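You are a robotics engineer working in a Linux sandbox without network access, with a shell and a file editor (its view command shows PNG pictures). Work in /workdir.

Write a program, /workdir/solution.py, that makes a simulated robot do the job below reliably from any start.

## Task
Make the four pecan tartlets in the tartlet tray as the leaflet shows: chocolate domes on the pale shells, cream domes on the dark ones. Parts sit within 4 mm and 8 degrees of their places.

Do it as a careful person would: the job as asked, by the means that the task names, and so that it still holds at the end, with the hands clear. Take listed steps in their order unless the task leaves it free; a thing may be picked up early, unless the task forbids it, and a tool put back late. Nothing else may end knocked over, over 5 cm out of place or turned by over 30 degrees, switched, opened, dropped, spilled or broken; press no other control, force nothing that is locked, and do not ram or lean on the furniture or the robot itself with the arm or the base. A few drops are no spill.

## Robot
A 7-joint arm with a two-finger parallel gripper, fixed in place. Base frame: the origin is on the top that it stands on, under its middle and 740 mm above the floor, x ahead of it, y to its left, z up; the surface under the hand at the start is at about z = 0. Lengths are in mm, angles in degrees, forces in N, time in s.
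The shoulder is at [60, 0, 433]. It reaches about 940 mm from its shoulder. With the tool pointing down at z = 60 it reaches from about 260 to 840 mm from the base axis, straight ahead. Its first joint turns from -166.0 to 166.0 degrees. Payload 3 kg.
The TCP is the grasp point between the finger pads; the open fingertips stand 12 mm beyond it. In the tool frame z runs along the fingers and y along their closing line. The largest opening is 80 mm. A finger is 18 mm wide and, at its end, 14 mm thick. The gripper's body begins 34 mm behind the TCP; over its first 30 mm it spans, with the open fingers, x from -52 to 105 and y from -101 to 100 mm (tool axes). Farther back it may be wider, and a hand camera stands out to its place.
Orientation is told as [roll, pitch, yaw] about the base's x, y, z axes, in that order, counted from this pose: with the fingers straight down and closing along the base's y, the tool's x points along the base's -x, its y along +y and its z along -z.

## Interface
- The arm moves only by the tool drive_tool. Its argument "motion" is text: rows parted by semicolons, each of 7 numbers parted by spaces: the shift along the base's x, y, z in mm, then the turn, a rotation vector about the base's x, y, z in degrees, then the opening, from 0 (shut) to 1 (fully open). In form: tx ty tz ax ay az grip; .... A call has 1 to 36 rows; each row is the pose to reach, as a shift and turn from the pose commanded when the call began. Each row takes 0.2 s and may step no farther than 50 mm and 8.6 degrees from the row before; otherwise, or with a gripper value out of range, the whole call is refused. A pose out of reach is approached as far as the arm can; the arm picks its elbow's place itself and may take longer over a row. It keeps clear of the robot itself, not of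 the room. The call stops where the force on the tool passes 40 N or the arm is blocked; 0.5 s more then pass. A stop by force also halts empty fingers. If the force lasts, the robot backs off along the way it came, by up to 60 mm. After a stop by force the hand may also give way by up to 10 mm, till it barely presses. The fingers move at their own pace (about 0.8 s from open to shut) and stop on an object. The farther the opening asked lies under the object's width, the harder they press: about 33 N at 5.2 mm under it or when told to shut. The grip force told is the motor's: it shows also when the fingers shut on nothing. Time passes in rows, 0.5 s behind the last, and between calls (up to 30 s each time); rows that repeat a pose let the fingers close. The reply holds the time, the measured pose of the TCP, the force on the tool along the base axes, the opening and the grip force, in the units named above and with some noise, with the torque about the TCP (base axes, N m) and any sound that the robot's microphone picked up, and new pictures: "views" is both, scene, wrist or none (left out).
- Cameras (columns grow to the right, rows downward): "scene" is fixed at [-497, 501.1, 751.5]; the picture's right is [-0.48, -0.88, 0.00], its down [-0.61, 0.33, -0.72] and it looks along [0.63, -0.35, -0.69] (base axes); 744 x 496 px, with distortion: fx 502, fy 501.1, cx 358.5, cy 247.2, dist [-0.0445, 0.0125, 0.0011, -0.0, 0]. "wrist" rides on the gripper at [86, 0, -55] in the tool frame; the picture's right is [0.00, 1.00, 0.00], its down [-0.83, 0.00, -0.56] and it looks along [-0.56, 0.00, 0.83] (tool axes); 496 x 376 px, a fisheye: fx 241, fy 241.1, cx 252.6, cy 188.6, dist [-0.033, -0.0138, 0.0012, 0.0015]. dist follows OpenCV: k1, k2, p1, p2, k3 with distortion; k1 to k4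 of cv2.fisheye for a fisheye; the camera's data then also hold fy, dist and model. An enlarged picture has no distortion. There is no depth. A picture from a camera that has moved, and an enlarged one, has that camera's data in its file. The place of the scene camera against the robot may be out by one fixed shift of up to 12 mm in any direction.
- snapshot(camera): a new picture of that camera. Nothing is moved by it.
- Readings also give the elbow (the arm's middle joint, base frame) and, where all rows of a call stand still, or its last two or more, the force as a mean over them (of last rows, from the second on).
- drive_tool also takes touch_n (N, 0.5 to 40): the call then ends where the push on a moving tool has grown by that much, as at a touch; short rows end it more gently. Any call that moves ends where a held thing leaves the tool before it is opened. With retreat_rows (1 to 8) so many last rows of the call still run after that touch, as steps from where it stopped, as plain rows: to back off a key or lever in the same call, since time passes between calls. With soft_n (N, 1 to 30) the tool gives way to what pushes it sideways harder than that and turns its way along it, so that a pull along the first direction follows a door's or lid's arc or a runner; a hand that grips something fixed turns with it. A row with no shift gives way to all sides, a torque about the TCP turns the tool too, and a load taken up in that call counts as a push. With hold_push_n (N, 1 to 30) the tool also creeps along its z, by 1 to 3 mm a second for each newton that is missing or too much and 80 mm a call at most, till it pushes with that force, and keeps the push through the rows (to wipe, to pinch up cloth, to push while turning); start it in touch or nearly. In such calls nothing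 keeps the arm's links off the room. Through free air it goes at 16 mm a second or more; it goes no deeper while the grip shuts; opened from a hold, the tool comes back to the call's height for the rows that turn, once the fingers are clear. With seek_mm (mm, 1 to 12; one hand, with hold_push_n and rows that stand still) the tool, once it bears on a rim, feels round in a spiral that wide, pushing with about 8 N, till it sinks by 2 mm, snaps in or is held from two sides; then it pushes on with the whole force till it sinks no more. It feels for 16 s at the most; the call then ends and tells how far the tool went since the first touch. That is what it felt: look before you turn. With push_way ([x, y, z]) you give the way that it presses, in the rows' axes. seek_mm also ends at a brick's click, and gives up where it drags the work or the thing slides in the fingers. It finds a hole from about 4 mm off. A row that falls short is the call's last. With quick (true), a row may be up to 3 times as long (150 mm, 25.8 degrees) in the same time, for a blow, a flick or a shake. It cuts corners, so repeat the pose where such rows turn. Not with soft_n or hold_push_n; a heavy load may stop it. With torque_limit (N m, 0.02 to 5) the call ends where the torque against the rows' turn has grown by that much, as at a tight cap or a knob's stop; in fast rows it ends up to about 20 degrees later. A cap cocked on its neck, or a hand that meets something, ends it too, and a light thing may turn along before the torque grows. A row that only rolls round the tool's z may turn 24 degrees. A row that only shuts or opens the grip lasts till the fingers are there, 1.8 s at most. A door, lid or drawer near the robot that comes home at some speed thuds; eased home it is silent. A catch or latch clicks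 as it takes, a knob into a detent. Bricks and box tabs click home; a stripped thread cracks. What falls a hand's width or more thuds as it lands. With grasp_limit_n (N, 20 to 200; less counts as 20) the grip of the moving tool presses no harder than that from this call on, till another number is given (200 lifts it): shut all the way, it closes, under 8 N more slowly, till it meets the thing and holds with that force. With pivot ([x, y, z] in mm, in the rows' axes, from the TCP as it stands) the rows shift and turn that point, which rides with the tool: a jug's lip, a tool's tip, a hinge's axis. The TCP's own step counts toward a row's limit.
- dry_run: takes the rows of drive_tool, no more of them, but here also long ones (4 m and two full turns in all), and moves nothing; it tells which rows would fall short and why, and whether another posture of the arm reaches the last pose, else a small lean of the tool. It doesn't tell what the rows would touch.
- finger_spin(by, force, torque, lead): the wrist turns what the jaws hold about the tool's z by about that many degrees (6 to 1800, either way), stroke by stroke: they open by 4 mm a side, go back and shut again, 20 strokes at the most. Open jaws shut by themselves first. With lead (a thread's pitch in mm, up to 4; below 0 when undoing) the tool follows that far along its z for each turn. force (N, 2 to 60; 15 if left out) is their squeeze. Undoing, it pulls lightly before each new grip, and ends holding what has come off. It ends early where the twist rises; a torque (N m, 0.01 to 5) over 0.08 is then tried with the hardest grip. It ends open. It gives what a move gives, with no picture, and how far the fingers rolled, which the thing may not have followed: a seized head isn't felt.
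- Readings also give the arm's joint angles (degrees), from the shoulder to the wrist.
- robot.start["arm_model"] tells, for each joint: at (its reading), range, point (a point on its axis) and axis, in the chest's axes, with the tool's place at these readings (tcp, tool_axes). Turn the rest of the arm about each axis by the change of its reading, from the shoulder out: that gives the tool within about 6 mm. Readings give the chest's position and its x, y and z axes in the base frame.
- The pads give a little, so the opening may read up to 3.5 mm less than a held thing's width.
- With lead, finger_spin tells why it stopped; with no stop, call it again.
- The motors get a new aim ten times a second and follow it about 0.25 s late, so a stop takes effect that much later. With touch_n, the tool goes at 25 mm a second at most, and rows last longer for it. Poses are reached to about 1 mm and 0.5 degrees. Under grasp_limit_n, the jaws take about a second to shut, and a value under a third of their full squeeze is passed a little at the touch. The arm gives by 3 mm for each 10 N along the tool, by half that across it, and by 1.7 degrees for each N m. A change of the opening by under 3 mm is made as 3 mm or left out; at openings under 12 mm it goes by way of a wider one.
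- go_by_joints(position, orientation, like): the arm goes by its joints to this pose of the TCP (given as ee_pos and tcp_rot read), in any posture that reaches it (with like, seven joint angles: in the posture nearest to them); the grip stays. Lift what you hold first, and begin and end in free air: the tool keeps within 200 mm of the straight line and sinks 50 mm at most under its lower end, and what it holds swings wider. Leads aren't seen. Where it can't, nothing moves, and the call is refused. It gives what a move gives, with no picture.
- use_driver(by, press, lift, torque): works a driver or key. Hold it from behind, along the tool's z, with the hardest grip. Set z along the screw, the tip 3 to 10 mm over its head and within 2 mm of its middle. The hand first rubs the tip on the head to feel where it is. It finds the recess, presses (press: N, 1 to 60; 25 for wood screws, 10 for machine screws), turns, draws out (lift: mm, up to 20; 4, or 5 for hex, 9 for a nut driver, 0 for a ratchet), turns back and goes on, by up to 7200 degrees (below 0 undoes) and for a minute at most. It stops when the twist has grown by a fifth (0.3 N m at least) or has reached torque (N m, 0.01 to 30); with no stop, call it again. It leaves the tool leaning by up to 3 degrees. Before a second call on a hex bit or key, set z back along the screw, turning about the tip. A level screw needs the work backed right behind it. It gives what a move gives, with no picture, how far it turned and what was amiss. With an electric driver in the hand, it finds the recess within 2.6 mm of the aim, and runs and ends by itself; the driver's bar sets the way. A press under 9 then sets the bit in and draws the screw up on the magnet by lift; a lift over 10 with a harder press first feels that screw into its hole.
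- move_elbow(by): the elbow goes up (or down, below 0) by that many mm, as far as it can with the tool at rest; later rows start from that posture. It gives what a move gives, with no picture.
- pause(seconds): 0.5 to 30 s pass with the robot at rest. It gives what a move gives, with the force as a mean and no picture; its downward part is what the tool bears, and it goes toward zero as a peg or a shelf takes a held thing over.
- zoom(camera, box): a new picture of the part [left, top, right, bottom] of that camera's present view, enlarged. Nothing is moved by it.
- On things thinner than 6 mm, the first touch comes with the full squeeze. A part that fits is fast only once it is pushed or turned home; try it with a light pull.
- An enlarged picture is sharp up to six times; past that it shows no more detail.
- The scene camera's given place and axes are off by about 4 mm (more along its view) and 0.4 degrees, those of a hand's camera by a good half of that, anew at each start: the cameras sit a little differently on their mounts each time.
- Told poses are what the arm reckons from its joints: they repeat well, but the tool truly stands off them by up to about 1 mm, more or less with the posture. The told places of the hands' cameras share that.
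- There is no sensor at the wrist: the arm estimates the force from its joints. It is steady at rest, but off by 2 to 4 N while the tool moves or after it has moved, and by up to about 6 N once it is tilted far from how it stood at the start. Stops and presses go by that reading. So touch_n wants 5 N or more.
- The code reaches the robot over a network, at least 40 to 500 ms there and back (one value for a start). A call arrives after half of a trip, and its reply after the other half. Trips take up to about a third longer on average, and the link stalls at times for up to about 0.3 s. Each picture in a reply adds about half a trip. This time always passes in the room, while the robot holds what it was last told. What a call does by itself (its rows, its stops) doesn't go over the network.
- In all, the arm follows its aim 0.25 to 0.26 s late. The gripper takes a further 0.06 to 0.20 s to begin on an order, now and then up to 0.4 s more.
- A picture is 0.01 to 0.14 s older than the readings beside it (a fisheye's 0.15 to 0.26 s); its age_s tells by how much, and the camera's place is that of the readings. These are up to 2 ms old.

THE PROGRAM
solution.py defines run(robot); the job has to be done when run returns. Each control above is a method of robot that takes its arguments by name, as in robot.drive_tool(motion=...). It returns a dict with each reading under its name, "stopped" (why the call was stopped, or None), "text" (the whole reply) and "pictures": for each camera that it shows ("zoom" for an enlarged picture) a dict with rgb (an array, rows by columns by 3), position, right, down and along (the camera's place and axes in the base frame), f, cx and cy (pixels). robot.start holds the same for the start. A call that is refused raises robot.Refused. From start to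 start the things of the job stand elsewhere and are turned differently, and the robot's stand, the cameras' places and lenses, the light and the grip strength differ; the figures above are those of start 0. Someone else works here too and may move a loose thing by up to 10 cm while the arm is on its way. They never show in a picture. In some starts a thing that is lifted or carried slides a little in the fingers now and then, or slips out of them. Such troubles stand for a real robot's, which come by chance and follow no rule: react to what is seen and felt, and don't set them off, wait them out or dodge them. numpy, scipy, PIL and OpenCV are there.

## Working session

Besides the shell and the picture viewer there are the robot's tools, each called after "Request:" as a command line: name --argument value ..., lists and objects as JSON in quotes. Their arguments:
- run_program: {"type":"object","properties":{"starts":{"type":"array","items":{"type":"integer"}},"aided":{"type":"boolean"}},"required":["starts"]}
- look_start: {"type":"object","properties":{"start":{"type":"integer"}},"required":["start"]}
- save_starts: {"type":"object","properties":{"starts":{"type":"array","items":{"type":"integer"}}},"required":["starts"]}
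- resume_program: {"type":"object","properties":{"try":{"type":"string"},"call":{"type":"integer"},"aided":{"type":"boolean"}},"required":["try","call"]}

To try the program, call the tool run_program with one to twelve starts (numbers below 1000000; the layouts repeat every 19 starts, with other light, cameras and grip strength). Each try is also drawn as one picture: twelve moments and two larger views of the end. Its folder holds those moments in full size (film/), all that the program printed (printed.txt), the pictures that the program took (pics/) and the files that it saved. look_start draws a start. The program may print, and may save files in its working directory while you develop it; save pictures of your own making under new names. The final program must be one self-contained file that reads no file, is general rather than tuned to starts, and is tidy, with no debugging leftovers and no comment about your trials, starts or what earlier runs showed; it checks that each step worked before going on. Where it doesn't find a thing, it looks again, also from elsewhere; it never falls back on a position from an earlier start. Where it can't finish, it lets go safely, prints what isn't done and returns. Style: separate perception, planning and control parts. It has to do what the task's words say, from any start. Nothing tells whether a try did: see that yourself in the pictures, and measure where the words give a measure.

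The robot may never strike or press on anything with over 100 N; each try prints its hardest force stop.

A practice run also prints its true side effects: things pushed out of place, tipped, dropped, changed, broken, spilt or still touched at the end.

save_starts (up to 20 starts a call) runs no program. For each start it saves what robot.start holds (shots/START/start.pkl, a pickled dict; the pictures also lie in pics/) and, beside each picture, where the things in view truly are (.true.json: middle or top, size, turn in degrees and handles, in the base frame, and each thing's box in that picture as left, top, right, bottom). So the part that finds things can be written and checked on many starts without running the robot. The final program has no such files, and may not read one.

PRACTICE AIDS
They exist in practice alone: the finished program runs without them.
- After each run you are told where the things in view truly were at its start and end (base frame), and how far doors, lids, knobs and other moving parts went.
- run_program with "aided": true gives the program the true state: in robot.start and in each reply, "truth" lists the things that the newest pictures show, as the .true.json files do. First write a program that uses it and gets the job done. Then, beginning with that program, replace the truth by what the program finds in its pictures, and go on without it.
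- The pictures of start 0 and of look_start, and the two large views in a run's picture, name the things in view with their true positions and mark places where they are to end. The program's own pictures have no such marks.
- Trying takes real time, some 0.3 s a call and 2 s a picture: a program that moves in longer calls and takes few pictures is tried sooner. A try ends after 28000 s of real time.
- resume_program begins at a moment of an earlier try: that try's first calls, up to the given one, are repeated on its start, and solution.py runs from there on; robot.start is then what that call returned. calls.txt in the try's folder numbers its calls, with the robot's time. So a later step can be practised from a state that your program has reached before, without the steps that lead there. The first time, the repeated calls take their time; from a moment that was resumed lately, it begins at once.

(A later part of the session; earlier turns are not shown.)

```bash
cd /workdir && cat dev/p1_see.py
```

```text
# ----------------------------------------------------------------------------------------------
# Perception
# ----------------------------------------------------------------------------------------------

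def hand_blocks(tool, opening):
    """What the hand hides from its own camera."""
    blocks = [Box((-40, -110, -100), (27, 110, -30), tool)]
    for side in (-1, 1):
        inner = side * (opening / 2 - 1.5)
        blocks.append(Box((-11, inner, -8), (11, inner + side * 19, 13.5), tool))
        blocks.append(Box((-13, inner + side * 3, -40), (13, inner + side * 31, -5), tool))
    return blocks


class View:
    """A picture with its camera. The camera's frame has x to the right, y down and z along the view."""

    def __init__(self, picture, mount, blocks):
        self.told = Pose(picture["position"], np.transpose([picture[key] for key in ("right", "down", "along")]))
        self.camera = self.told @ mount
        self.blocks = list(blocks)
        self.play = 0.004  # how far the view may be off, as a share of the distance
        self.focal = np.array([picture["f"], picture.get("fy", picture["f"])], float)
        self.fisheye = picture["dist"] if picture.get("model") == "fisheye" else None
        origin = 0.0 if self.fisheye is None else 0.55  # the fisheye's pixels are counted from their corners
        self.centre = np.array([picture["cx"], picture["cy"]]) - origin
        self.size = np.array(picture["rgb"].shape[1::-1])
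        red, green, blue = cv2.split(np.log(cv2.GaussianBlur(np.float32(picture["rgb"]), (0, 0), 0.7) + 8))
        self.colours = cv2.merge([(red + green + blue) / 3, red - blue, green - (red + blue) / 2])

    def _bent(self, angle):
        return 1 + sum(k * angle ** (2 * n + 2) for n, k in enumerate(self.fisheye))

    def project(self, points, camera=None):
        local = (camera or self.camera).local(points)
        if self.fisheye is None:
            scale = 1 / np.maximum(local[..., 2], 1.0)
        else:
            off_axis = np.maximum(np.hypot(local[..., 0], local[..., 1]), 1e-6)
            angle = np.minimum(np.arctan2(off_axis, local[..., 2]), 1.5)
            scale = angle * self._bent(angle) / off_axis
        return local[..., :2] * scale[..., None] * self.focal + self.centre

    def on_plane(self, pixel, z):
        """Where the ray through a pixel meets the level z."""
        flat = (np.asarray(pixel, float) - self.centre) / self.focal
        if self.fisheye is not None:
            angle = bent = np.linalg.norm(flat)
            for _ in range(10):
                angle = bent / self._bent(angle)
            flat = unit(flat) * np.tan(min(angle, 1.5))
        ray = self.camera.R @ np.r_[flat, 1]
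        return self.camera.p + ray * (z - self.camera.p[2]) / min(ray[2], -1e-3)

    def sees(self, points):
        pixels = self.project(points)
        seen = np.all((pixels > 3) & (pixels < self.size - 4), axis=-1)
        seen &= angle_between(points - self.camera.p, self.camera.R[:, 2]) < 56
        for block in self.blocks:
            seen &= ~block.hides(self.camera.p, points)
        return seen

    def shows(self, places):
        """Whether a part would show in full at each of these places."""
        return self.sees(places[..., None, :] + 42 * circle(8)).all(axis=-1)

    def sample(self, pixels):
        """Colours at a two-dimensional array of pixel places."""
        return cv2.remap(self.colours, np.float32(pixels), None, cv2.INTER_LINEAR, borderMode=cv2.BORDER_REPLICATE)

    def grain(self, points, fine, broad):
        """The light and shade between two sizes, at a two-dimensional array of points."""
        scale = self.focal[0] / np.linalg.norm(points[0, 0] - self.camera.p)
        sharp, soft = (cv2.GaussianBlur(self.colours[..., 0], (0, 0), size * scale) for size in (fine, broad))
        return cv2.remap(sharp - soft, np.float32(self.project(points)), None, cv2.INTER_LINEAR).ravel()


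class Edges:
    """The picture's edges that lie nearest to the outline of a shape at a pose."""

    STEPS = 24

    def __init__(self, view, shape, pose, span):
        points, tangents, out, weights = shape.outline(pose, view.camera.p)
        seen = view.sees(pose.apply(points))
        self.view, self.points, self.share = view, points[seen], seen.mean()
        self.count = int(seen.sum())
        if not self.count:
            return
        pixels = view.project(pose.apply(self.points))
        along = unit(view.project(pose.apply(self.points + 0.1 * unit(tangents[seen]))) - pixels)
        self.normals = along[:, ::-1] * [1, -1]
        outward = view.project(pose.apply(self.points + 0.1 * out[seen])) - pixels
        self.normals *= np.sign(np.sum(self.normals * outward, axis=1))[:, None]
        self.pixels_per_mm = view.focal[0] / np.linalg.norm(pose.apply(self.points) - view.camera.p, axis=1)
        step = np.maximum(1.4 * span * self.pixels_per_mm / self.STEPS, 0.35)
        ticks = np.arange(-self.STEPS, self.STEPS + 1)
        lines = pixels[:, None] + (ticks * step[:, None])[..., None] * self.normals[:, None]
        profile = np.mean([view.sample(lines + side * (along * step[:, None])[:, None]) for side in (-3, 0, 3)], axis=0)
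        fall = -ndimage.gaussian_filter1d(profile, 2.0, axis=1, order=1, mode="nearest") * 5.0
        score = np.einsum("ntc,nc->nt", fall, weights[seen])
        score = np.maximum(score, 0) + 0.25 * np.abs(fall[..., 0])
        best = np.clip(np.argmax(score * np.exp(-0.5 * (ticks / (0.7 * self.STEPS)) ** 2), axis=1), 1, 2 * self.STEPS - 1)
        before, peak, after = (score[np.arange(self.count), best + k] for k in (-1, 0, 1))
        fine = np.clip(0.5 * (before - after) / np.minimum(before - 2 * peak + after, -1e-6), -1, 1)
        self.found = pixels + ((ticks[best] + fine) * step)[:, None] * self.normals
        self.strength = np.clip((peak - 0.03) / 0.12, 0, 1)
        self.blur = np.maximum(0.25, 0.5 / self.pixels_per_mm)

    def offsets(self, pose):
        """How far, in mm, the found edges lie outside the outline at this pose."""
        pixels = self.view.project(pose.apply(self.points))
        return np.sum((self.found - pixels) * self.normals, axis=1) / self.pixels_per_mm

    def equations(self, pose, bloom, span):
        """The offsets and how they change with the pose and the bloom, weighted so that stray edges count little."""
        offsets = self.offsets(pose)
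        slopes = [(self.offsets(pose.nudged(step)) - offsets) / 0.01 for step in 0.01 * np.eye(6)]
        width = np.maximum(0.25 * span, 1.5 * self.blur)
        trust = np.sqrt(self.strength) / (1 + ((offsets - bloom) / width) ** 2) / np.hypot(self.blur, 0.1 * span) / 3
        return (offsets - bloom) * trust, np.stack([*slopes, -np.ones(self.count)], axis=1) * trust[:, None]

    def agreeing(self, pose, bloom):
        return (np.abs(self.offsets(pose) - bloom) < 0.3 + 2 * self.blur) & (self.strength > 0.2)


@dataclass
class Fit:
    pose: Pose
    support: float = 0.0  # share of the visible outline that was found in the pictures
    latest: float = 0.0   # the same for the last view that shows any of it
    share: float = 0.0    # share of the outline that the best view shows

    @property
    def merit(self):
        return self.support * min(self.share + 0.3, 1)


def fit_pose(views, shape, guess, leeway, axes=np.eye(3), spans=(6, 6, 4, 4, 2.5, 2.5, 1.5, 1.5, 1.5)):
    """Fit a shape's outline to the views. Leeway tells how far it may be from the guess (shift and turn, in some axes).

    Each view may show the thing slightly askew (a shift) and bloomed (all edges too far out).
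    """
    pose, flaws = guess, np.zeros((len(views), 4))
    slack = np.ravel([view.camera.distance(guess) * np.array([view.play] * 3 + [0.0015]) for view in views])
    firmness = block_diag(axes.T, axes.T, np.eye(len(slack))) / np.r_[leeway, slack][:, None]
    for span in spans:
        edges = {i: Edges(view, shape, pose.shifted(flaws[i, :3]), span) for i, view in enumerate(views)}
        edges = {i: found for i, found in edges.items() if found.count > 5}
        if not edges:
            return Fit(guess)
        for _ in range(2):
            rows, wanted = [firmness], [-firmness @ np.r_[guess.step_to(pose), flaws.ravel()]]
            for i, found in edges.items():
                offsets, slopes = found.equations(pose.shifted(flaws[i, :3]), flaws[i, 3], span)
                rows.append(np.hstack([slopes[:, :6], np.kron(np.eye(len(views))[i], slopes[:, [0, 1, 2, 6]])]))
                wanted.append(-offsets)
            step = np.linalg.lstsq(np.vstack(rows), np.concatenate(wanted), rcond=None)[0]
            pose, flaws = pose.nudged(step[:6]), flaws + step[6:].reshape(-1, 4)
    agreeing = [found.agreeing(pose.shifted(flaws[i, :3]), flaws[i, 3]) for i, found in edges.items()]
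    return Fit(pose, np.concatenate(agreeing).mean(), agreeing[-1].mean(), max(found.share for found in edges.values()))


ON_TABLE = np.array([30, 30, 0.05, 0.02, 0.02, 20])


def sweep(view, shape, guess, span):
    """The level shifts and turns of a shape at which its outline meets the most edges, each at another place."""
    ticks = np.arange(-span, span + 1, 2.0)
    shifts = np.stack(np.meshgrid(ticks, ticks, [0]), axis=-1).reshape(-1, 1, 3)
    found = []
    for yaw in (0,) if shape.round else range(0, 180, 15):
        pose = Pose(guess.p, turn("z", yaw) @ guess.R)
        points, _, out = shape.silhouette(pose.local(view.camera.p))
        inner, outer = (pose.apply(points + side * out) + shifts for side in (-2, 2))
        steps = view.sample(view.project(inner)) - view.sample(view.project(outer))
        scores = np.clip(np.sum(steps * shape.edges(view.camera.p, outer), axis=-1), 0, 0.25).mean(axis=1)
        found += [(scores[index], pose.shifted(shifts[index, 0])) for index in np.argsort(-scores)[:12]]
    poses = []
    for _, pose in sorted(found, key=lambda entry: -entry[0]):
        if all(pose.distance(other) > 5 or pose.angle(other) > 20 for other in poses):
            poses.append(pose)
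    return poses[:3]


def fit_part(views, shape, guess, shift, tilt):
    """Fit a part that should lie within about that shift and tilt of the guess, but may have moved or tipped more."""
    leeway = np.array([shift, shift, shift, tilt, tilt, 0.01 if shape.round else 15])
    best = fit_pose(views, shape, guess, leeway)
    if best.merit < 0.8:
        steps = [np.zeros(6), np.r_[-6 * UP, 0, 0, 0]] + [np.r_[0, 0, 0, way] for way in 18 * circle(4)]
        swept = sweep(views[-1], shape, guess, 10 + 2 * shift)
        starts = [start.nudged(step) for start in (guess, swept[0]) for step in steps] + swept[1:]
        other = max((fit_pose(views, shape, start, leeway) for start in starts[1:]), key=lambda fit: fit.merit)
        if other.merit > best.merit + 0.1:
            return other
    return best


def fit_load(view, shape, guess, tool):
    """Fit a part between the pads, which let it slide and turn only a little."""
    middle = Pose(guess.apply(shape.height / 2 * UP), tool.R)

    def attempt(move):
        fit = fit_pose([view], shape, middle @ move @ middle.inverse() @ guess, np.array([1.5, 0.5, 1.5, 3, 4, 3]), tool.R)
        return fit if fit.pose.distance(guess) < 9 and fit.pose.angle(guess) < 22 else Fit(guess)

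    held = attempt(Pose())
    if held.support > 0.9:
        return held
    moves = [Pose((x, 0, z)) for x, z in ((-4, 0), (4, 0), (0, 4), (-4, 4), (4, 4))]
    moves += [Pose().nudged(np.r_[0, 0, 0, way @ tool.R]) for way in 16 * circle(8)]
    other = max(map(attempt, moves), key=lambda fit: fit.support)
    return other if other.support > max(held.support + 0.15, 0.7) else held


def markings(view, shape, pose):
    """The fine light and shade within a part's outline, at fixed points of the part."""
    middle = shape.height / 2 * UP
    points = pose.apply(middle + np.linspace(0.15, 0.75, 7)[:, None, None] * (shape.points - middle))
    return view.grain(points, 0.4, 1.2)


def shows_smooth_side(views, pose):
    """Whether a pecan shows its smooth side instead of its grooves; None if no view is from over it."""
    grid = pose.apply(np.stack(np.meshgrid(np.arange(-9, 10), np.arange(-6, 6.1, 0.5), [8.0]), axis=-1)[:, :, 0])
    reliefs = [np.abs(np.diff(view.sample(view.project(grid))[..., 0].mean(axis=1))).sum() for view in views
               if angle_between(view.camera.p - pose.p, pose.R[:, 2]) < 45 and view.sees(grid).all()]
    return max(reliefs) < 0.55 if reliefs else None


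def lacks_speckles(views, pose):
    """Whether the views from over a filling disc show a smooth face there, such as the floor of an empty shell."""
    grid = pose.apply(FILLING.shape.height * UP + np.linspace(2, 13, 12)[:, None, None] * circle(60))
    grains = [view.grain(grid, 0.9, 2.5).std() for view in views
              if angle_between(view.camera.p - pose.p, UP) < 45 and view.sees(grid).all()]
    return max(grains, default=1) < 0.019


def fit_pecan(views, shape, part, shift, tilt):
    """Fit a pecan that may lie on any of its long sides, and tell whether it is face down."""
    fit = fit_part(views, shape, part.rolled(180 * part.face_down), shift, tilt)
    if fit.merit < 0.7 or part.pose.tilt > 60:
        level = Part(PECAN, upright(part.middle - shape.height / 2 * UP, part.pose.yaw))
        others = [fit_part(views, shape, level.rolled(angle), shift, tilt) for angle in (0, 90, 180, 270)]
        fit = max([fit] + [other for other in others if other.merit > 0.8], key=lambda candidate: (
            candidate.merit + 0.05 * (candidate is fit) - abs((candidate.pose.tilt + 45) % 90 - 45) / 150))
    face_down = fit.pose.tilt > 120
    fit.pose = Part(PECAN, fit.pose).rolled(180 * face_down)
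    smooth = shows_smooth_side(views, fit.pose) if fit.latest > 0.5 else None
    return fit, face_down if smooth is None else smooth


def shape_against(kind, backdrops):
    """A kind's shape with the edges that it has before blocks of some colours, which it shades."""
    return kind.shape.against([(block, unit((np.subtract(kind.colour, colour) + [0.5, 0, 0]) * [0.5, 1, 2]))
                               for block, colour in backdrops])


def find_mount(views, tray):
    """The camera's true place against its told one: that for which the views agree on one level tray.

    None if they do not agree.
    """
    corners = rectangle(-TRAY_HALF[0], TRAY_HALF[0], -TRAY_HALF[1], TRAY_HALF[1], TRAY_TOP)
    fits = [fit_pose([view], TRAY, tray, np.array([8, 8, 8, 1, 1, 2]), spans=(9, 6, 4, 3, 2, 1.5)) for view in views]
    sightings = [(view.told, view.camera.local(fit.pose.apply(corners))) for view, fit in zip(views, fits)
                 if fit.support > 0.75 and fit.share > 0.5]
    if len(sightings) < 3:
        return None

    def misfits(guess):
        mount, places = Pose().nudged(guess[:6]), upright([*guess[6:8], 0], guess[8]).apply(corners)
        errors = [(told @ mount).apply(points) - places for told, points in sightings]
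        return np.r_[guess[:3] / 8, guess[3:6] / 0.6, np.ravel(errors)]

    best = least_squares(misfits, np.r_[np.zeros(6), tray.p[:2], tray.yaw])
    return Pose().nudged(best.x[:6]) if np.abs(best.fun[6:]).max() < 3 else None


def table_colour(views):
    """The colour of the table and the boards, which fill the brighter half of the views."""
    colours = np.concatenate([view.colours[20:240:4, 60:-60:4].reshape(-1, 3) for view in views])
    return np.median(colours[colours[:, 0] > np.percentile(colours[:, 0], 60)], axis=0)


def is_teal(colours, table):
    return (colours[..., 1] < table[1] - 0.17) & (colours[..., 2] > table[2] + 0.05)


class Plan:
    """A view redrawn as seen from straight above, for things at one level."""

    def __init__(self, view, z, centre, half, cell):
        ticks = np.arange(-half, half, cell)
        self.points = np.stack(np.meshgrid(centre[0] + ticks, centre[1] + ticks, [z]), axis=-1)[:, :, 0]
        self.colours = view.sample(view.project(self.points))
        coarse = np.uint8(view.sees(self.points[2::4, 2::4]))
        self.seen = cv2.resize(coarse, self.points.shape[:2], interpolation=cv2.INTER_NEAREST) > 0


def find_leaflet(views, table):
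    """The leaflet's pose, from its teal pictures; None if it is not in the views."""
    points, _, out, _ = LEAFLET.samples
    probes = np.concatenate([points[::2] - 7 * out[::2], points[::2] + 7 * out[::2]])
    signs = np.repeat([1.0, -1.0], len(probes) // 2)
    middles = [np.mean(panel, axis=0) for panel in LEAFLET_PANELS[:2]]
    slopes = [turn("xz", [LEAFLET_SLOPE, yaw]) for yaw in range(0, 360, 4)]
    guesses = []
    for view in views:
        mask = cv2.morphologyEx(np.uint8(is_teal(view.colours, table)), cv2.MORPH_CLOSE, np.ones((3, 3)))
        _, _, stats, centres = cv2.connectedComponentsWithStats(mask)
        for index in np.argsort(-stats[1:, cv2.CC_STAT_AREA])[:4] + 1:
            for middle in middles:
                spot = view.on_plane(centres[index], (slopes[0] @ middle)[2])
                guesses += [Pose(spot - R @ middle, R) for R in slopes]
    if not guesses:
        return None
    places = np.array([guess.apply(probes) for guess in guesses])
    scores = sum((is_teal(view.sample(view.project(places)), table) & view.sees(places)) @ signs for view in views)
    fits = [fit_pose(views, LEAFLET, guesses[index], ON_TABLE, spans=(14, 10, 7, 5, 4))
            for index in np.argsort(-scores)[:3]]
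    best = max(fits, key=lambda fit: fit.support)
    return best.pose if best.support > 0.35 else None


def find_tray(views, table):
    """The tray's pose, with the label telling which way round it lies; None if it is not in the views."""
    cell = 4
    plans = [Plan(view, TRAY_TOP, ARM_AXIS, 880, cell) for view in views]
    teal = sum(plan.seen & is_teal(plan.colours, table) for plan in plans)
    mask = np.uint8(teal > 0.5 * sum(plan.seen for plan in plans))
    contours, _ = cv2.findContours(cv2.morphologyEx(mask, cv2.MORPH_OPEN, np.ones((2, 2))),
                                   cv2.RETR_EXTERNAL, cv2.CHAIN_APPROX_SIMPLE)
    if not contours:
        return None
    centre, _, yaw = cv2.minAreaRect(max(contours, key=lambda contour: cv2.contourArea(cv2.convexHull(contour))))
    middle = np.r_[plans[0].points[0, 0, :2] + np.array(centre) * cell, 0]
    fits = [fit_pose(views, TRAY, upright(middle, yaw + quarter), ON_TABLE, spans=(16, 12, 8, 6, 4, 3))
            for quarter in (0, 90, 180, 270)]
    best = max(fits, key=lambda fit: fit.support)
    return upright([*best.pose.p[:2], 0], best.pose.yaw) if best.support > 0.6 and best.share > 0.6 else None


@dataclass
class Spot:
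    """A patch in one view that may be a part."""
    place: np.ndarray
    yaw: float
    misfits: np.ndarray  # for each kind
    weight: float


def find_spots(view, table, centre, half, known=()):
    """Patches of a part's size that are warmer or darker than what they lie on, apart from some known blocks."""
    cell = 2
    plan = Plan(view, 15.0, centre, half, cell)
    teal = is_teal(plan.colours, table)
    plain = np.where((plan.seen & ~teal)[..., None], plan.colours - table, 0)
    levels = np.array([60, 200, 200])
    ground = cv2.medianBlur(np.uint8(np.clip(plain[1::3, 1::3] * levels + 128, 0, 255)), 27)
    ground = (cv2.resize(np.float32(ground), plain.shape[:2]) - 128) / levels
    contrast = plain - ground
    darkness = np.maximum(-contrast[..., 0], 0)
    mask = (contrast[..., 1] > 0.12 + 0.25 * darkness) | (darkness - 6 * contrast[..., 2] > 0.75)
    mask = ndimage.binary_fill_holes(cv2.morphologyEx(np.uint8(mask), cv2.MORPH_CLOSE, np.ones((3, 3))))
    for block in known:
        mask[mask] = ~block.hides(view.camera.p, plan.points[mask])
    depth = cv2.distanceTransform(np.uint8(mask), cv2.DIST_L2, cv2.DIST_MASK_PRECISE) * cell
    smooth = cv2.GaussianBlur(depth, (0, 0), 2)
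    peaks = (smooth == ndimage.maximum_filter(smooth, 21)) & (depth > 6) & (depth < 36) & (ground[..., 0] > -0.45)
    spots, span = [], 28
    for row, column in np.argwhere(peaks[span:-span, span:-span]) + span:
        window = np.s_[row - span:row + span + 1, column - span:column + span + 1]
        offsets = (plan.points[window] - plan.points[row, column])[..., :2]
        away = np.linalg.norm(offsets, axis=-1)
        radius = depth[window][away < 5].max()
        ring = (away > radius + 12) & (away < radius + 19)
        if plan.seen[window][away < radius + 4].mean() < 0.97 or mask[window][ring].mean() > 0.45:
            continue
        colour = np.median(contrast[window][away < 0.75 * radius], axis=0)
        body = offsets[mask[window] & (away < max(radius + 3, 21))]
        long_way = np.linalg.eigh(np.cov(body.T))[1][:, 1]
        misfits = [np.sum((np.r_[colour - kind.colour, radius - kind.patch] / kind.spread) ** 2) for kind in KINDS]
        place = plan.points[row, column] + np.r_[body.mean(axis=0), 0]
        sight = view.camera.p - place
        if min(misfits) < 18:
            spots.append(Spot(place, np.degrees(np.arctan2(long_way[1], long_way[0])), np.array(misfits),
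                              (sight[2] / (sight @ sight)) ** 3))
    return spots


def find_parts(views, table, centre, half, known=()):
    """The parts in a square of the table on which the views agree."""
    groups = []
    spots = [spot for view in views for spot in find_spots(view, table, centre, half, known)]
    for spot in sorted(spots, key=lambda spot: -spot.weight):
        group = next((g for g in groups if np.linalg.norm(g[0].place - spot.place) < 22), None)
        if group is None:
            groups.append([spot])
        else:
            group.append(spot)
    parts = []
    for group in groups:
        weights = [spot.weight for spot in group]
        place = np.average([spot.place for spot in group], axis=0, weights=weights)
        misfits = np.average([spot.misfits for spot in group], axis=0, weights=weights)
        kind = KINDS[np.argmin(misfits)]
        witnesses = sum(view.shows(place) for view in views)
        if 2 * len(group) >= witnesses:
            foot = RAIL_TOP if kind is PECAN else BOARD_TOP / 2
            parts.append(Part(kind, upright([*place[:2], foot], group[0].yaw), doubtful=misfits.min() > 9))
    return parts
```

```bash
cd /workdir && sed -n 1,330p dev/p2_plan.py
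```

```text
# ----------------------------------------------------------------------------------------------
# Planning
# ----------------------------------------------------------------------------------------------

FULLY_OPEN = 80.0
FINGER_PLAY = 14.0    # how much wider than a part the fingers stand while they go round it
CARRY_LEVEL = 36.0    # just over the loose parts
EMPTY_LEVEL = 42.0
HIGH_LEVEL = 120.0    # over the robot's plate
SURVEY_HEIGHT = 400.0
SURVEY_ANGLES = (-100, -58, -16, 26, 68, 110)
SURVEY_TOURS = ((380, 0), (330, 21), (420, -21))  # radius, and shift of the angles
ROLL_LEAN = -50       # of the hand as it takes a pecan to roll it
ROLL_ANGLE = 78       # as far as the hand can then swing over the table
ROLL_OVER_END = ((-16, 15.0), (-7, 14.3), (1, 10.8))  # the way of its middle from there: onward, and over the table
TRAY_SLIDE = 42.0     # as far as the tray may be moved
STRAY = 125.0         # as far as a part may be found from where it was
CAMERA = Pose((86, 0, -55), turn("xz", [-34, 90]))


def tool_axes(yaw, lean):
    """The tool pointing down, with its wrist leaning towards the camera's side."""
    return turn("yz", [-lean, yaw]) @ TOOL_DOWN


class Kinematics:
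    """The arm's joints, for many postures at once."""

    def __init__(self, start):
        model = start["arm_model"]
        chest = Pose(start["chest position"], np.transpose(start["chest axes"]))
        self.rest = np.array(model["at"], float)
        self.low, self.high = np.transpose(model["range"])
        self.points = chest.apply(model["point"])
        self.axes = unit(np.array(model["axis"]) @ chest.R.T)
        self.tool = chest @ Pose(model["tcp"], np.transpose(model["tool_axes"]))
        self.crosses = [np.cross(np.eye(3), axis) for axis in self.axes]

    def forward(self, joints):
        """The tool's place and axes, and each joint's point and axis."""
        angles = np.radians(joints - self.rest)[..., None, None]
        R, shift, points, axes = np.tile(np.eye(3), (len(joints), 1, 1)), 0, [], []
        for index, cross in enumerate(self.crosses):
            points.append(R @ self.points[index] + shift)
            axes.append(R @ self.axes[index])
            angle = angles[:, index]
            R = R @ (np.eye(3) + np.sin(angle) * cross + (1 - np.cos(angle)) * (cross @ cross))
            shift = points[-1] - R @ self.points[index]
        return R @ self.tool.p + shift, R @ self.tool.R, np.stack(points, axis=1), np.stack(axes, axis=1)

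    def pose(self, joints):
        place, R, _, _ = self.forward(joints[None])
        return Pose(place[0], R[0])

    def room(self, joints):
        """How far each joint is from its ends."""
        return np.minimum(joints - self.low, self.high - joints)

    def solve(self, places, rotations, joints, free=np.ones(7), rounds=14):
        """The postures nearest to the given ones that reach these poses, and whether they do."""
        for _ in range(rounds):
            place, R, points, axes = self.forward(joints)
            error = np.hstack([(places - place) / 300, np.cross(R, rotations, axis=1).sum(axis=2) / 2])
            slopes = np.concatenate([np.cross(axes, place[:, None] - points) / 300, axes], axis=2) * free[:, None]
            gram = slopes.transpose(0, 2, 1) @ slopes + 1e-3 * np.eye(6)
            step = np.degrees(slopes @ np.linalg.solve(gram, error[..., None]))[..., 0]
            joints = joints + step * 25 / np.maximum(np.abs(step).max(axis=1, keepdims=True), 25)
        middle = (self.low + self.high) / 2
        joints = middle + (joints - middle + 180) % 360 - 180
        return joints, (np.linalg.norm(error, axis=1) < 0.003) & (self.room(joints).min(axis=1) > 2.5)

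    def postures(self, poses):
        """Postures for these tool poses, one for each roll of the forearm, and the index of each one's pose."""
        places, rotations = np.array([pose.p for pose in poses]), np.array([pose.R for pose in poses])
        rolls = [0, 20, 45] + ([75, 105, 130, 150] if reach(places).min() < 330 else [])
        rolls = np.unique(np.outer(rolls, [-1, 1]))
        index, roll = np.repeat(np.arange(len(poses)), len(rolls)), np.tile(rolls, len(poses))
        swing = azimuth(places - 200 * rotations[:, :, 2])[index]
        yaw = np.degrees(np.arctan2(-rotations[:, 1, 0], -rotations[:, 0, 0]))[index]
        seeds = np.stack(np.broadcast_arrays(swing, 25, 0, 135, roll, 20, swing - yaw - roll), axis=1)
        joints, found = self.solve(places[index], rotations[index], seeds, free=np.arange(7) != 4, rounds=20)
        return joints[found], index[found]


def hand_spheres():
    """The hand and its camera as spheres (x, y, z, radius) in the tool's frame."""
    return np.array([(x, y, -46, 12) for x in (-8, 8) for y in np.linspace(-89, 89, 9)]
                    + [(0, y, -78, 30 - abs(y) / 13) for y in np.linspace(-78, 78, 5)]
                    + [(-41, y, z, 11) for y in (-10, 10) for z in (-61, -81)]
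                    + [(x, y, z, 0) for x, z in ((96, -48), (110, -69)) for y in (-21, 0, 21)]
                    + [(93, -8, -66, 15), (93, 8, -66, 15), (55, 0, -88, 14)]
                    + [(0, 0, z, 47) for z in (-145, -190, -240)], float)


class Body:
    """The arm, the hand and what it holds, as spheres. The fingers open from a width by some play."""

    def __init__(self, kinematics, width, play=0.0, load=None, kind=None):
        self.kinematics, self.load = kinematics, load
        inner = (width + play) / 2
        tips = [(x, side * y, 12, 0) for side in (-1, 1) for x in (-9, 9) for y in (width / 2, inner + 14)]
        tips += [(0, side * (inner + 10), -4, 11) for side in (-1, 1)]
        if load is not None:
            rings = kind.shape.points.reshape(-1, 60, 3)[[0, 1], ::5].reshape(-1, 3)
            tips += [(*point, 0) for point in load.apply(rings)]
        hand = np.vstack([hand_spheres(), [(0, side * (inner + 19), -24, 14) for side in (-1, 1)]])
        self.in_tool = np.vstack([tips, hand])[:, :3]
        self.radii = np.r_[np.array(tips)[:, 3], hand[:, 3] + 2, 80, 60, 50, 32, 32, 56, 50]
        self.floors = np.where(np.arange(len(self.radii)) < len(tips), 0.5, BOARD_TOP + 3)

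    def centres(self, joints):
        place, R, points, axes = self.kinematics.forward(joints)
        wrist, along, aside = points[:, 4], axes[:, 4], axes[:, 5]
        arm = [points[:, 3]] + [wrist - back * along + out * aside
                                for back, out in ((220, 0), (180, 45), (120, 80), (70, 88), (0, 68), (0, 0))]
        return np.concatenate([place[:, None] + self.in_tool @ R.transpose(0, 2, 1), np.stack(arm, axis=1)], axis=1)


class Obstacles:
    """What the arm has to keep clear of: tall blocks, low things on the table, and the table."""

    def __init__(self, blocks, things, level=0.0):
        self.blocks, self.things, self.level = blocks, things, level

    def intrusion(self, body, joints, extra=0.0):
        """How deep each posture reaches into the margins round the obstacles; extra widens them."""
        centres = body.centres(joints)
        bottoms = centres[..., 2] - body.radii
        depth = np.maximum(np.maximum(body.floors, self.level) + min(extra, 3) - bottoms, 0) ** 2
        for block in self.blocks:
            depth += np.maximum(9 + extra + body.radii - block.distance(centres), 0) ** 2
        low = bottoms < 65 + extra
        spots, radii = centres[low], np.broadcast_to(body.radii, low.shape)[low]
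        depth[low] += sum(np.maximum(2 + extra + radii - thing.distance(spots), 0) ** 2 for thing in self.things)
        return np.sqrt(depth.sum(axis=1))


def hold_pose(kind, grip_turn, lean):
    """The tool's pose in a part's frame: tips as low as they may be, pads bearing well inside their edges."""
    sin, cos = np.sin(np.radians(abs(lean))), np.cos(np.radians(lean))
    inset = (kind.hold_height - kind.tip_height) / (sin + cos)
    x = min(abs(lean) / 20, 1) * (9 - inset)
    z = 12 - (kind.hold_height - kind.tip_height - (9 - x) * sin) / cos
    R = tool_axes(grip_turn, lean)
    return Pose(kind.hold_height * UP - R @ [np.sign(lean) * x, 0, z], R)


def release_height(kind, hold):
    """How far over its seat a part in this hold is let go, so that the fingertips touch nothing."""
    corners = hold.apply([(x, y, 12) for x in (-9, 9) for y in (-kind.shape.radius, kind.shape.radius)])
    return max(0.5, kind.tip_limit - corners[:, 2].min())


@dataclass
class Stance:
    """A way to come at a part or a seat from above."""
    hold: Pose          # of the tool, in the frame of the part or the seat
    way: np.ndarray     # from there towards the hover, for each millimetre of height
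    joints: np.ndarray  # at the hover
    cost: float
    width: float = 0.0


class World:
    """What is known to lie where, and what that leaves to do."""

    def __init__(self):
        self.leaflet, self.tray, self.loose = None, None, []
        self.layers = dict.fromkeys(WELLS, 0)
        self.offsets = {}      # by well and layer: how far a part was seen to sit off its seat
        self.sightings = []    # everywhere that a part has been seen
        self.vacated = []      # flat places from which one was taken
        self.duds = []         # what was taken for a part, but was not there on a closer look
        self.rail = []
        self.tray_home = None  # where the tray stood before anyone pushed it

    def move_tray(self, pose):
        """Take over a new place of the tray, with all that lies on it."""
        for part in self.loose:
            if self.on_tray(part.middle):
                part.pose = pose @ self.tray.inverse() @ part.pose
        self.tray = pose

    def note_rail(self):
        """The pecans lie in a row on a rail. Where some are missing, it may go on at either end."""
        places = np.array([part.pose.p for part in self.loose if part.kind is PECAN])
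        lines = [upright((a + b) / 2, np.degrees(np.arctan2(*(b - a)[1::-1]))) for a, b in itertools.combinations(places, 2)]
        rows = [(line, line.local(places)[np.abs(line.local(places)[:, 1]) < 6, 0]) for line in lines]
        rows = [(line, along) for line, along in rows if np.ptp(along) < RAIL_LENGTH - 50]
        if rows:
            line, along = max(rows, key=lambda row: (len(row[1]), np.ptp(row[1])))
            end = RAIL_LENGTH * 7 / 8
            self.rail = [Box((along.max() - end, -7, -RAIL_TOP), (along.min() + end, 7, -2), line)]

    def seat(self, well, layer):
        return self.tray @ Pose((*well, RECIPE[well][layer].seat))

    def stack(self, well):
        return [Part(RECIPE[well][layer], self.seat(well, layer)) for layer in range(self.layers[well])]

    def stacked(self):
        return [part for well in WELLS for part in self.stack(well)]

    def foreseen(self, count, shift):
        """The world as it will be with that many layers in each well, and the tray shifted."""
        later = copy.copy(self)
        later.layers, later.loose, later.tray = dict.fromkeys(WELLS, count), [], self.tray.shifted(shift)
        return later

    def tray_pushed(self):
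        return np.linalg.norm(self.tray_home - self.tray.p) > 15

    def tray_shifts(self):
        """Short slides of the tray that push nothing else: back to where it stood, then away from the robot."""
        back, rim = self.tray_home - self.tray.p, self.tray.apply(TRAY.samples[0] - 8 * UP)
        things = [part.column() for part in self.loose if not self.on_tray(part.middle)] + self.rail + self.blocks()
        shifts = [TRAY_SLIDE * turn("z", azimuth(self.tray.p) + aside)[:, 0] for aside in (0, -30, 30, -60, 60)]
        shifts = [shift for shift in shifts if all(thing.distance(rim + shift).min() > 3 for thing in things)]
        return [unit(back) * min(np.linalg.norm(back), TRAY_SLIDE), *shifts] if self.tray_pushed() else shifts

    def bridges(self):
        """The stretches of the tray's top between two empty wells, each with its y from the one to the other."""
        empty = [np.array(well) for well in WELLS if not self.layers[well]]
        return [self.tray @ upright([*(a + b) / 2, TRAY_TOP], 90 * (a[1] == b[1]))
                for a, b in itertools.combinations(empty, 2) if any(a == b)]

    def well_at(self, point):
        return next((well for well in WELLS if np.linalg.norm(self.tray.local(point)[:2] - well) < 34), None)

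    def stack_at(self, point):
        well = self.well_at(point)
        return self.stack(well) if well else []

    def on_tray(self, point):
        return np.all(np.abs(self.tray.local(point)[:2]) < TRAY_HALF)

    def on_rail(self, point):
        return point[2] > RAIL_TOP + 3 and any(piece.distance(point * [1, 1, 0] + 5 * UP) < 0 for piece in self.rail)

    def fallen(self, pose):
        """Where a part would come to rest under a pose."""
        well, z = self.well_at(pose.p), TRAY_TOP if self.on_tray(pose.p) else BOARD_TOP / 2
        if well:
            z = RECIPE[well][min(self.layers[well], LAYERS - 1)].seat
        return upright([*pose.p[:2], z], pose.yaw)

    def settled(self, part):
        """The pose of a part, set square on what is under it if it seems level or is centred on a tartlet's flat top."""
        level, well = upright(part.middle - part.kind.shape.height / 2 * UP, part.pose.yaw), self.well_at(part.middle)
        if well and 1 < self.layers[well] < LAYERS and part.pose.tilt < 20 and level.distance(self.aim(well)) < 6:
            return self.fallen(level)
        z = level.p[2]
        if self.on_tray(level.p):
            z = max(z, self.fallen(level).p[2])
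        else:
            z = next((top for top in (0, BOARD_TOP, RAIL_TOP) if -3 < z - top < 3.8), z)
        return upright([*level.p[:2], z], level.yaw) if part.pose.tilt < 4 else part.pose

    def next_kind(self, well):
        return RECIPE[well][self.layers[well]]

    def open_wells(self):
        """The unfinished wells in working order, layer by layer.

        First come those whose part has got into them or onto the tray, then those next to the robot's plate.
        """
        def rank(well):
            places = [part.middle for part in self.loose if part.kind is self.next_kind(well)]
            return (self.layers[well], well not in map(self.well_at, places), not any(map(self.on_tray, places)),
                    STAND[0].distance(self.seat(well, 0).p))

        return sorted((well for well, count in self.layers.items() if count < LAYERS), key=rank)

    def lacks(self, kind):
        """Whether fewer loose parts of a kind are known than the tartlets still need."""
        needed = sum(RECIPE[well][count:].count(kind) for well, count in self.layers.items())
        return sum(part.kind is kind and not part.doubtful for part in self.loose) < needed

    def offset_under(self, well):
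        return self.offsets.get((well, self.layers[well] - 1), np.zeros(3))

    def aim(self, well):
        """Where to set the next layer of a well: midway between its seat and the middle of the layer under it."""
        return self.seat(well, self.layers[well]) @ Pose(self.offset_under(well) / 2)

    def correction(self, well, part):
        """The level shift and turn that put right a part on a tartlet's flat top; None if that takes more."""
        aim = self.aim(well)
        yaw = 0 if part.kind.shape.round else (aim.yaw - part.pose.yaw + 90) % 180 - 90
        if self.layers[well] < 2 or part.overturned or part.pose.tilt > 1 or part.pose.distance(aim) > 6 or abs(yaw) > 12:
            return None
        return np.r_[(aim.p - part.pose.p)[:2], 0, 0, 0, yaw]

    def offset(self, well, part):
        return self.seat(well, self.layers[well]).local(part.middle) * [1, 1, 0]

    def fault(self, well, part):
        """In what a part differs from the next layer of a well; None if it sits there.

        The margin to what the task allows shrinks for a part that is hard to put right.
        """
        off, offset = self.seat(well, self.layers[well]).inverse() @ part.pose, self.offset(well, part)
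        shift = max(np.linalg.norm(offset), np.linalg.norm(offset - self.offset_under(well)))
        askew = 0 if part.kind.shape.round else abs((off.yaw + 90) % 180 - 90)
        if part.overturned:
            return "lies overturned"
        limit = min((2.9, 3.8, 2.4, 2.4)[self.layers[well]] + 0.25 * len(part.setbacks), 3.8)
        if shift > limit or abs(off.p[2]) > 5 or off.tilt > 7 or askew > 5:
            return f"sits {max(shift, abs(off.p[2])):.1f} mm and {max(off.tilt, askew):.0f} degrees off its place"
        return None

    def count_in(self, well, part):
        self.loose.remove(part)
        self.offsets[well, self.layers[well]] = self.offset(well, part)
        self.layers[well] += 1

    def choose(self, well):
        """The loose part to put in this well next, if one is known."""
        def rank(part):
            handicap = 2 * part.doubtful - 3 * self.on_tray(part.middle) + len(part.setbacks)
            return self.well_at(part.middle) != well, handicap, part.pose.distance(self.tray)

        return min((part for part in self.loose if part.kind is self.next_kind(well)), key=rank, default=None)

    def disbelieve(self, part):
        self.loose = [other for other in self.loose if other is not part]
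        self.duds.append(copy.copy(part))

    def spare_places(self, kind):
```

```bash
cd /workdir && sed -n 330,660p dev/p2_plan.py
```

```text
    def spare_places(self, kind):
        """Free, flat places where a part can be set down, those in easy reach first."""
        taken = np.array([part.middle for part in self.loose] + [self.tray.apply((*well, 0)) for well in WELLS])
        places = [place for place in self.vacated if np.linalg.norm(taken - place.p, axis=1).min() > 85]
        return [upright(place.p, azimuth(place.p) + yaw) for place in sorted(places, key=lambda p: abs(reach(p.p) - 480))[:3]
                for yaw in ((0,) if kind.shape.round else (0, 90))]

    def hiding_places(self, points):
        """Places of the table to which a part may have got from some points, those near the first point first."""
        ticks = np.arange(-900, 901, 50.0)
        places = np.stack(np.meshgrid(ticks, ticks, [15.0]), axis=-1).reshape(-1, 3)
        away = np.linalg.norm((places[:, None] - points)[..., :2], axis=-1)
        free = (away.min(axis=1) < STRAY) & np.all([block.distance(places) > 10 for block in self.blocks()], axis=0)
        return places[free][np.argsort(away[free, 0])]

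    def revise(self, found, views, centre, half):
        """Take over what the views show of a square of the table; the stacks in the tray are watched apart."""
        def failures(part):
            return sum(dud.kind is part.kind and dud.pose.distance(part.pose) < 25 for dud in self.duds)

        found = [replace(part, doubtful=part.doubtful or failures(part) > 0) for part in found
                 if not self.stack_at(part.middle) and failures(part) + part.doubtful < 3]
        for known in list(self.loose):
            twin = next((p for p in found if p.kind is known.kind and p.pose.distance(known.pose) < 28), None)
            in_sight = (np.abs(known.middle - centre)[:2].max() < half - 85 and not self.on_tray(known.middle)
                        and any(view.shows(known.middle) for view in views))
            if twin:
                found.remove(twin)
                known.pose = known.pose.shifted((twin.middle - known.middle) * [1, 1, 0])
                known.doubtful = twin.doubtful
            elif in_sight:
                self.loose.remove(known)
        for part in found:
            if self.on_tray(part.middle):
                part.pose = self.fallen(part.pose)
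        self.loose += found
        self.sightings += [part.middle for part in found if not part.doubtful]

    def blocks(self, closer=0.0):
        """The tall things. Behind the leaflet and the parts the room is not known, so that is barred as well."""
        if self.leaflet is None:
            return list(STAND)
        walls = []
        for skew in (-12, 12):
            frame = upright(self.leaflet.p, self.leaflet.yaw + skew)
            depth = max([225] + [frame.local(place)[1] + 150 for place in self.sightings])
            walls.append(Box((-2000, depth, -500), (2000, depth + 1000, 2000), frame))
        return [*STAND, *leaflet_blocks(self.leaflet, closer), *walls]

    def columns(self, work_at=None, wider=0.0):
        """The parts as obstacles. Of those at the point of work only the stack counts, and a little lower."""
        def near(part):
            return work_at is not None and np.linalg.norm((part.middle - work_at)[:2]) < 25

        stacked = [part for part in self.stacked() if part.kind is not FILLING]
        return ([part.column(wider) for part in self.loose + stacked if not near(part)]
                + [part.column(lower=2.5) for part in stacked if near(part)])

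    def tray_block(self):
        corner = np.array([*TRAY_HALF, TRAY_TOP - 1.5])
        return Box(-corner, corner, self.tray)

    def low_things(self, work_at=None, wider=0.0):
        return self.columns(work_at, wider) + ([self.tray_block()] if self.tray else [])

    def backdrops(self, point):
        """The blocks that may show behind a part at a point, with their colours, from the bottom up."""
        stack = self.stack_at(point)
        tops = [layer for layer in stack if layer is stack[-1] or layer.kind is FILLING]
        return [(self.tray_block(), TRAY_COLOUR)] + [
            (layer.column(wider=3.5 * (layer.kind is FILLING)), layer.kind.colour) for layer in tops]

    def obstacles(self, level=0.0, work_at=None, closer=0.0):
        """The obstacles for a way at or over a level, or for work at a point, maybe closer by the leaflet's sides."""
        rail = [] if work_at is not None and self.on_rail(work_at) else self.rail
        return Obstacles([*self.blocks(closer), SELF_GUARD], self.low_things(work_at) + rail, level)


class Planner:
    """Finds postures of the arm for each step, and ways between them."""

    def __init__(self, kinematics):
        self.kinematics = kinematics
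        self.leans, self.yaw_step = (0, 8, 15, 22, 28, -12, -22, -32, -42, 35, -50), 15
        self.refused = []  # poses to which the robot would not go

    def finer(self):
        """A slower planner that tries more turns of the hand."""
        other = copy.copy(self)
        other.leans, other.yaw_step = sorted(range(-51, 37, 3), key=abs), 5
        return other

    def doubt(self, joints):
        """How near each posture comes to a refused pose."""
        place, R, _, _ = self.kinematics.forward(joints)
        unlike = [np.hypot(np.linalg.norm(place - pose.p, axis=1) / 60, np.linalg.norm(R - pose.R, axis=(1, 2)) / 0.5)
                  for pose in self.refused]
        return 1 - np.min([np.ones(len(joints)), *unlike], axis=0)

    def strain(self, joints, body, obstacles):
        """How awkward each posture is; infinite where it comes too near to something."""
        cramped = np.sum(np.maximum(1 - self.kinematics.room(joints) / 22, 0) ** 2, axis=1)
        twisted = (joints[:, 2] / 70) ** 2 + np.abs(joints[:, 4]) / 200
        stretched = np.maximum(55 - joints[:, 3], 0) / 25
        tight = obstacles.intrusion(body, joints, extra=9) / 7
        strain = 3 * cramped + twisted + stretched + tight + 5 * self.doubt(joints)
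        return np.where(obstacles.intrusion(body, joints) > 0, np.inf, strain)

    @staticmethod
    def travel(start, goals):
        return np.max(np.abs(goals - start) * [1, 1, 1.3, 1, 1.3, 1, 0.6], axis=-1) / 110

    @staticmethod
    def likeness(R, earlier):
        """How much a turn of the tool is like those of some earlier poses."""
        return sum(max(0, 6 - Pose(R=R).angle(other) / 14) for other in earlier)

    def holds(self, kind):
        """The holds on a kind of part, each with its width and its handicap; those off its middle are for tight spots."""
        holds = [(hold_pose(kind, grip_turn, lean), width, abs(lean) / 22 + (lean < 0) / 4 + grip_turn / 90)
                 for (grip_turn, width), lean in itertools.product(kind.grips, self.leans)]
        return holds + [(hold_pose(kind, grip_turn, 0) @ Pose((aside, 0, 0)), width, 4 + grip_turn / 90)
                        for (grip_turn, width), aside in itertools.product(kind.grips, (-6, 6))]

    def stances(self, target, is_round, hold, body, obstacles, level, aslant=False):
        """Ways to bring the tool to a hold on the target, turned as its symmetry allows.

        They lead straight down, or where that is barred and they may be aslant, along the fingers.
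        """
        holds = [upright((0, 0, 0), yaw) @ hold for yaw in range(0, 360, self.yaw_step if is_round else 180)]
        poses = [target @ turned for turned in holds]
        joints, index = self.kinematics.postures(poses)
        costs, stances = self.strain(joints, body, obstacles), []
        waiting = np.isfinite(costs)
        for slant in (0, 1)[:1 + aslant]:
            joints, index, costs = joints[waiting], index[waiting], costs[waiting]
            if not len(joints):
                break
            places, rotations = np.array([poses[i].p for i in index]), np.array([poses[i].R for i in index])
            ways = UP + slant * (rotations[:, :, 2] / rotations[:, 2:, 2] - UP)
            lifts = np.maximum(level - (body.centres(joints)[..., 2] - body.radii).min(axis=1), 18)
            hovers, found = self.kinematics.solve(places + lifts[:, None] * ways, rotations, joints, rounds=7)
            totals = (costs + self.strain(hovers, body, obstacles)) / 2 + 5 * slant
            waiting = ~found | np.isinf(totals) | (obstacles.intrusion(body, (joints + hovers) / 2) > 2)
            stances += [Stance(holds[index[k]], ways[k], hovers[k], totals[k]) for k in np.flatnonzero(~waiting)]
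        return stances

    def seatings(self, start, seat, kind, hold, width, obstacles):
        """Ways to set a held part on its seat, best first."""
        body = Body(self.kinematics, width, FINGER_PLAY / 2)
        level = CARRY_LEVEL + 5 + kind.tip_height
        stances = self.stances(seat.shifted(release_height(kind, hold) * UP), kind.shape.round, hold, body,
                               obstacles, level)
        return sorted(stances, key=lambda stance: stance.cost + self.travel(start, stance.joints))

    def grasps(self, start, part, obstacles, seat, seat_obstacles):
        """Ways to take a part such that it can then be set on its seat, best first."""
        grasps, kind = [], part.kind
        for hold, width, handicap in self.holds(kind):
            if len(grasps) > 8 and handicap > min(grasp.cost for grasp in grasps):
                continue
            ends = self.seatings(start, seat, kind, hold, width, seat_obstacles)
            if not ends:
                continue
            end_joints, end_costs = np.array([end.joints for end in ends]), np.array([end.cost for end in ends])
            body = Body(self.kinematics, width, FINGER_PLAY)
            level = CARRY_LEVEL + 7 + kind.tip_height
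            for grasp in self.stances(part.pose, kind.shape.round, hold, body, obstacles, level, aslant=True):
                R = part.pose.R @ grasp.hold.R
                slant = abs(np.degrees(np.arcsin(R[2, 1])))
                grasp.width = width
                grasp.cost += (handicap + slant / 4 + self.likeness(R, part.setbacks) / 2
                               + self.travel(start, grasp.joints) / 2
                               + np.min(end_costs + self.travel(grasp.joints, end_joints) / 2))
                grasps.append(grasp)
        return sorted(grasps, key=lambda grasp: grasp.cost)

    def rolls(self, start, part, obstacles):
        """Ways to roll an overturned pecan on its spot, best first: over its end if face down, else about its length."""
        (grip_turn, width), rolls = part.kind.grips[part.pose.tilt > 60], []
        body = Body(self.kinematics, width, FINGER_PLAY)
        frame = upright(part.middle - part.kind.shape.height / 2 * UP, part.pose.yaw)
        for roll in self.stances(frame, False, hold_pose(part.kind, grip_turn, ROLL_LEAN), body, obstacles, EMPTY_LEVEL):
            tool = frame @ roll.hold
            arc = [tool.swung(part.middle, -angle * tool.R[:, 1]).shifted(7 * UP)
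                   for angle in np.linspace(0, ROLL_ANGLE, 5)]
            joints, found = self.kinematics.solve(np.array([pose.p for pose in arc]), np.array([pose.R for pose in arc]),
                                                  np.tile(roll.joints, (len(arc), 1)))
            ends_face_down = (arc[-1].R @ tool.R.T @ part.rolled(180 * part.face_down).R)[2, 2] < -0.6
            cost = (self.strain(joints, body, obstacles).max() + self.travel(joints[0], joints[-1]) + 10 * ends_face_down
                    + self.travel(start, roll.joints) / 2 + self.likeness(tool.R, part.setbacks) / 2)
            if found.all() and np.isfinite(cost):
                rolls.append(replace(roll, hold=part.pose.inverse() @ tool, cost=cost, width=width))
        return sorted(rolls, key=lambda roll: roll.cost)

    def can_seat(self, start, world, well):
        """Whether any hold lets the next layer of a well be set down."""
        seat, kind = world.aim(well), world.next_kind(well)
        obstacles = world.obstacles(work_at=seat.p)
        return any(self.seatings(start, seat, kind, hold, width, obstacles) for hold, width, _ in self.holds(kind))

    def barred_seats(self, start, world, shift=0.0):
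        """For how many layers of all wells that fails, with the tray shifted."""
        return sum(not self.can_seat(start, world.foreseen(layer, shift), well) for well in WELLS for layer in range(LAYERS))

    def tray_shift(self, start, world):
        """The slide of the tray that brings the most seats into reach; None if none is needed or none helps."""
        best, fewest = None, self.barred_seats(start, world)
        for shift in world.tray_shifts():
            if fewest and (barred := self.barred_seats(start, world, shift)) < fewest:
                best, fewest = shift, barred
        return best

    def pinches(self, start, bridges, obstacles):
        """Ways to bring the fingertips just over two wells, on either side of a bridge, best first."""
        body, pinches = Body(self.kinematics, BRIDGE_WIDTH, FINGER_PLAY), []
        for bridge, lean in itertools.product(bridges, (0, 15, -15, 28)):
            R = tool_axes(0, lean)
            hold = Pose(R @ [0, 0, -12] + (2 + 9 * abs(R[2, 0])) * UP, R)
            pinches += [replace(pinch, hold=bridge @ pinch.hold, cost=pinch.cost + abs(lean) / 10)
                        for pinch in self.stances(bridge, False, hold, body, obstacles, 65)]
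        return sorted(pinches, key=lambda pinch: pinch.cost + self.travel(start, pinch.joints))

    def lookouts(self, start, target, distance, body, obstacles, apart_from=(), turned_from=()):
        """Postures that look down at the target from about that far, best first.

        They look from another side than the hand did at some earlier poses, or are turned against others.
        """
        poses, costs, eyes = [], [], [pose.apply(CAMERA.p) for pose in apart_from]
        for yaw, lean, aside, scale in itertools.product(range(0, 360, 30), (-25, -10, 5, 22), (0, 20), (1, 1.4)):
            R = tool_axes(yaw, lean)
            sight = R @ CAMERA.R @ turn("x", aside)[:, 2]
            eye = target - scale * distance * sight
            hidden = np.any([block.hides(eye, target + 35 * circle(6))
                             for block in obstacles.blocks if block is not SELF_GUARD], axis=0).sum()
            if hidden < 3:
                poses.append(Pose(eye - R @ CAMERA.p, R))
                costs.append(angle_between(sight, -UP) / 25 + 2 * (scale - 1) + abs(lean) / 60 + 4 * hidden
                             + sum(max(0, 3 - angle_between(sight, target - other) / 10) for other in eyes)
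                             + self.likeness(R, turned_from))
        if not poses:
            return []
        joints, index = self.kinematics.postures(poses)
        costs = np.array(costs)[index] + self.strain(joints, body, obstacles) + self.travel(start, joints)
        return [joints[k] for k in np.argsort(costs) if np.isfinite(costs[k])]

    def faults(self, joints, body, obstacles):
        """What is wrong with postures on the way: too near to something, cramped, or carrying high or aslant."""
        faults = [obstacles.intrusion(body, joints, extra=8),
                  np.linalg.norm(np.maximum(8 - self.kinematics.room(joints), 0), axis=1)]
        if body.load is not None:
            place, R, _, _ = self.kinematics.forward(joints)
            faults += [np.maximum((place + R @ body.load.p)[:, 2] - obstacles.level - 8, 0) / 12,
                       np.maximum(angle_between(R @ body.load.R[:, 2], UP) - 8, 0) / 12]
        return np.stack(faults, axis=1)

    @staticmethod
    def between(stops, body, spacing):
        """Postures along straight joint moves through the stops, close enough to miss nothing."""
        path = [stops[0]]
        for a, b in zip(stops, stops[1:]):
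            hops = np.linalg.norm(np.diff(body.centres(np.linspace(a, b, 5)), axis=0), axis=2).max(axis=1)
            path += list(np.linspace(a, b, int(hops.sum() / spacing) + 3)[1:])

    def relax(self, path, body, obstacles):
        """Pull a path tight, like a band that the faults push aside."""
        path, count = path.copy(), len(path) - 2
        tension = 0.15 * np.kron(2 * np.eye(count) - np.eye(count, k=1) - np.eye(count, k=-1), np.eye(7))
        probes = np.vstack([np.zeros(7), 0.05 * np.eye(7)])
        for damping in np.geomspace(0.01, 1.0, 22):
            faults = self.faults((path[1:-1, None] + probes).reshape(-1, 7), body, obstacles).reshape(count, 8, -1)
            slopes = (faults[:, 1:] - faults[:, :1]) / 0.05
            pull = 0.15 * np.diff(path, 2, axis=0) - np.einsum("njf,nf->nj", slopes, faults[:, 0])
            stiffness = tension + block_diag(*(slopes @ slopes.transpose(0, 2, 1))) + damping * np.eye(7 * count)
            step = np.linalg.solve(stiffness, pull.ravel()).reshape(count, 7)
            path[1:-1] += step * 8 / max(np.abs(step).max(), 8)
        return path

    def thin_out(self, path, body, obstacles):
        """The fewest stops of a path between which straight joint moves do about as well; None if it is blocked."""
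        allowed = obstacles.intrusion(body, path[[0, -1]], extra=2)
        carried = self.faults(path, body, obstacles)[:, 2:].sum(axis=1)
        stops, here = [], 0
        while here < len(path) - 1:
            for there in range(len(path) - 1, here, -1):
                if np.abs(path[there] - path[here])[:6].max() > 65 and there > here + 1:
                    continue
                move = self.between(path[[here, there]], body, 10)
                near_end = np.abs(move[:, None] - path[[0, -1]]).max(axis=2) < 12
                if (np.all(obstacles.intrusion(body, move, extra=2) <= 0.5 + np.max(near_end * allowed, axis=1))
                        and self.kinematics.room(path[there]).min() > 2
                        and self.faults(move, body, obstacles)[:, 2:].sum(axis=1).max() < carried[here:there + 1].max() + 1):
                    break
            else:
                return None
            stops.append(path[there])
            here = there
        return stops

    def route(self, start, goal, body, obstacles):
        """Stops on a clear way from one posture to another; None if none is found."""
        drawn_in = [[np.r_[end[0], pitch, 0, 145, end[4], 35 - pitch, end[6]] for end in (start, goal)]
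                    for pitch in (10, -15)]
        for detour in [[]] + drawn_in:
            path = self.between([start, *detour, goal], body, 40)
            if body.load is not None or detour or obstacles.intrusion(body, path, extra=5).max() > 0:
                path = self.relax(path, body, obstacles)
            stops = self.thin_out(path, body, obstacles)
            if stops:
                return stops
        return None

    def high_route(self, start, goal, body, obstacles):
        """The same for a way that leads up and over the robot's plate."""
        ends = np.array([start, goal])
        places, rotations, _, _ = self.kinematics.forward(ends)
        places = [around_arm(max(reach(place), 300), azimuth(place), max(place[2], HIGH_LEVEL + 40)) for place in places]
        tops, found = self.kinematics.solve(np.array(places), rotations, ends)
        if not found.all():
            return None
        legs = [self.route(start, tops[0], body, obstacles),
                self.route(*tops, body, Obstacles(obstacles.blocks, [], HIGH_LEVEL)),
                self.route(tops[1], goal, body, obstacles)]
        return sum(legs, []) if all(legs) else None
```

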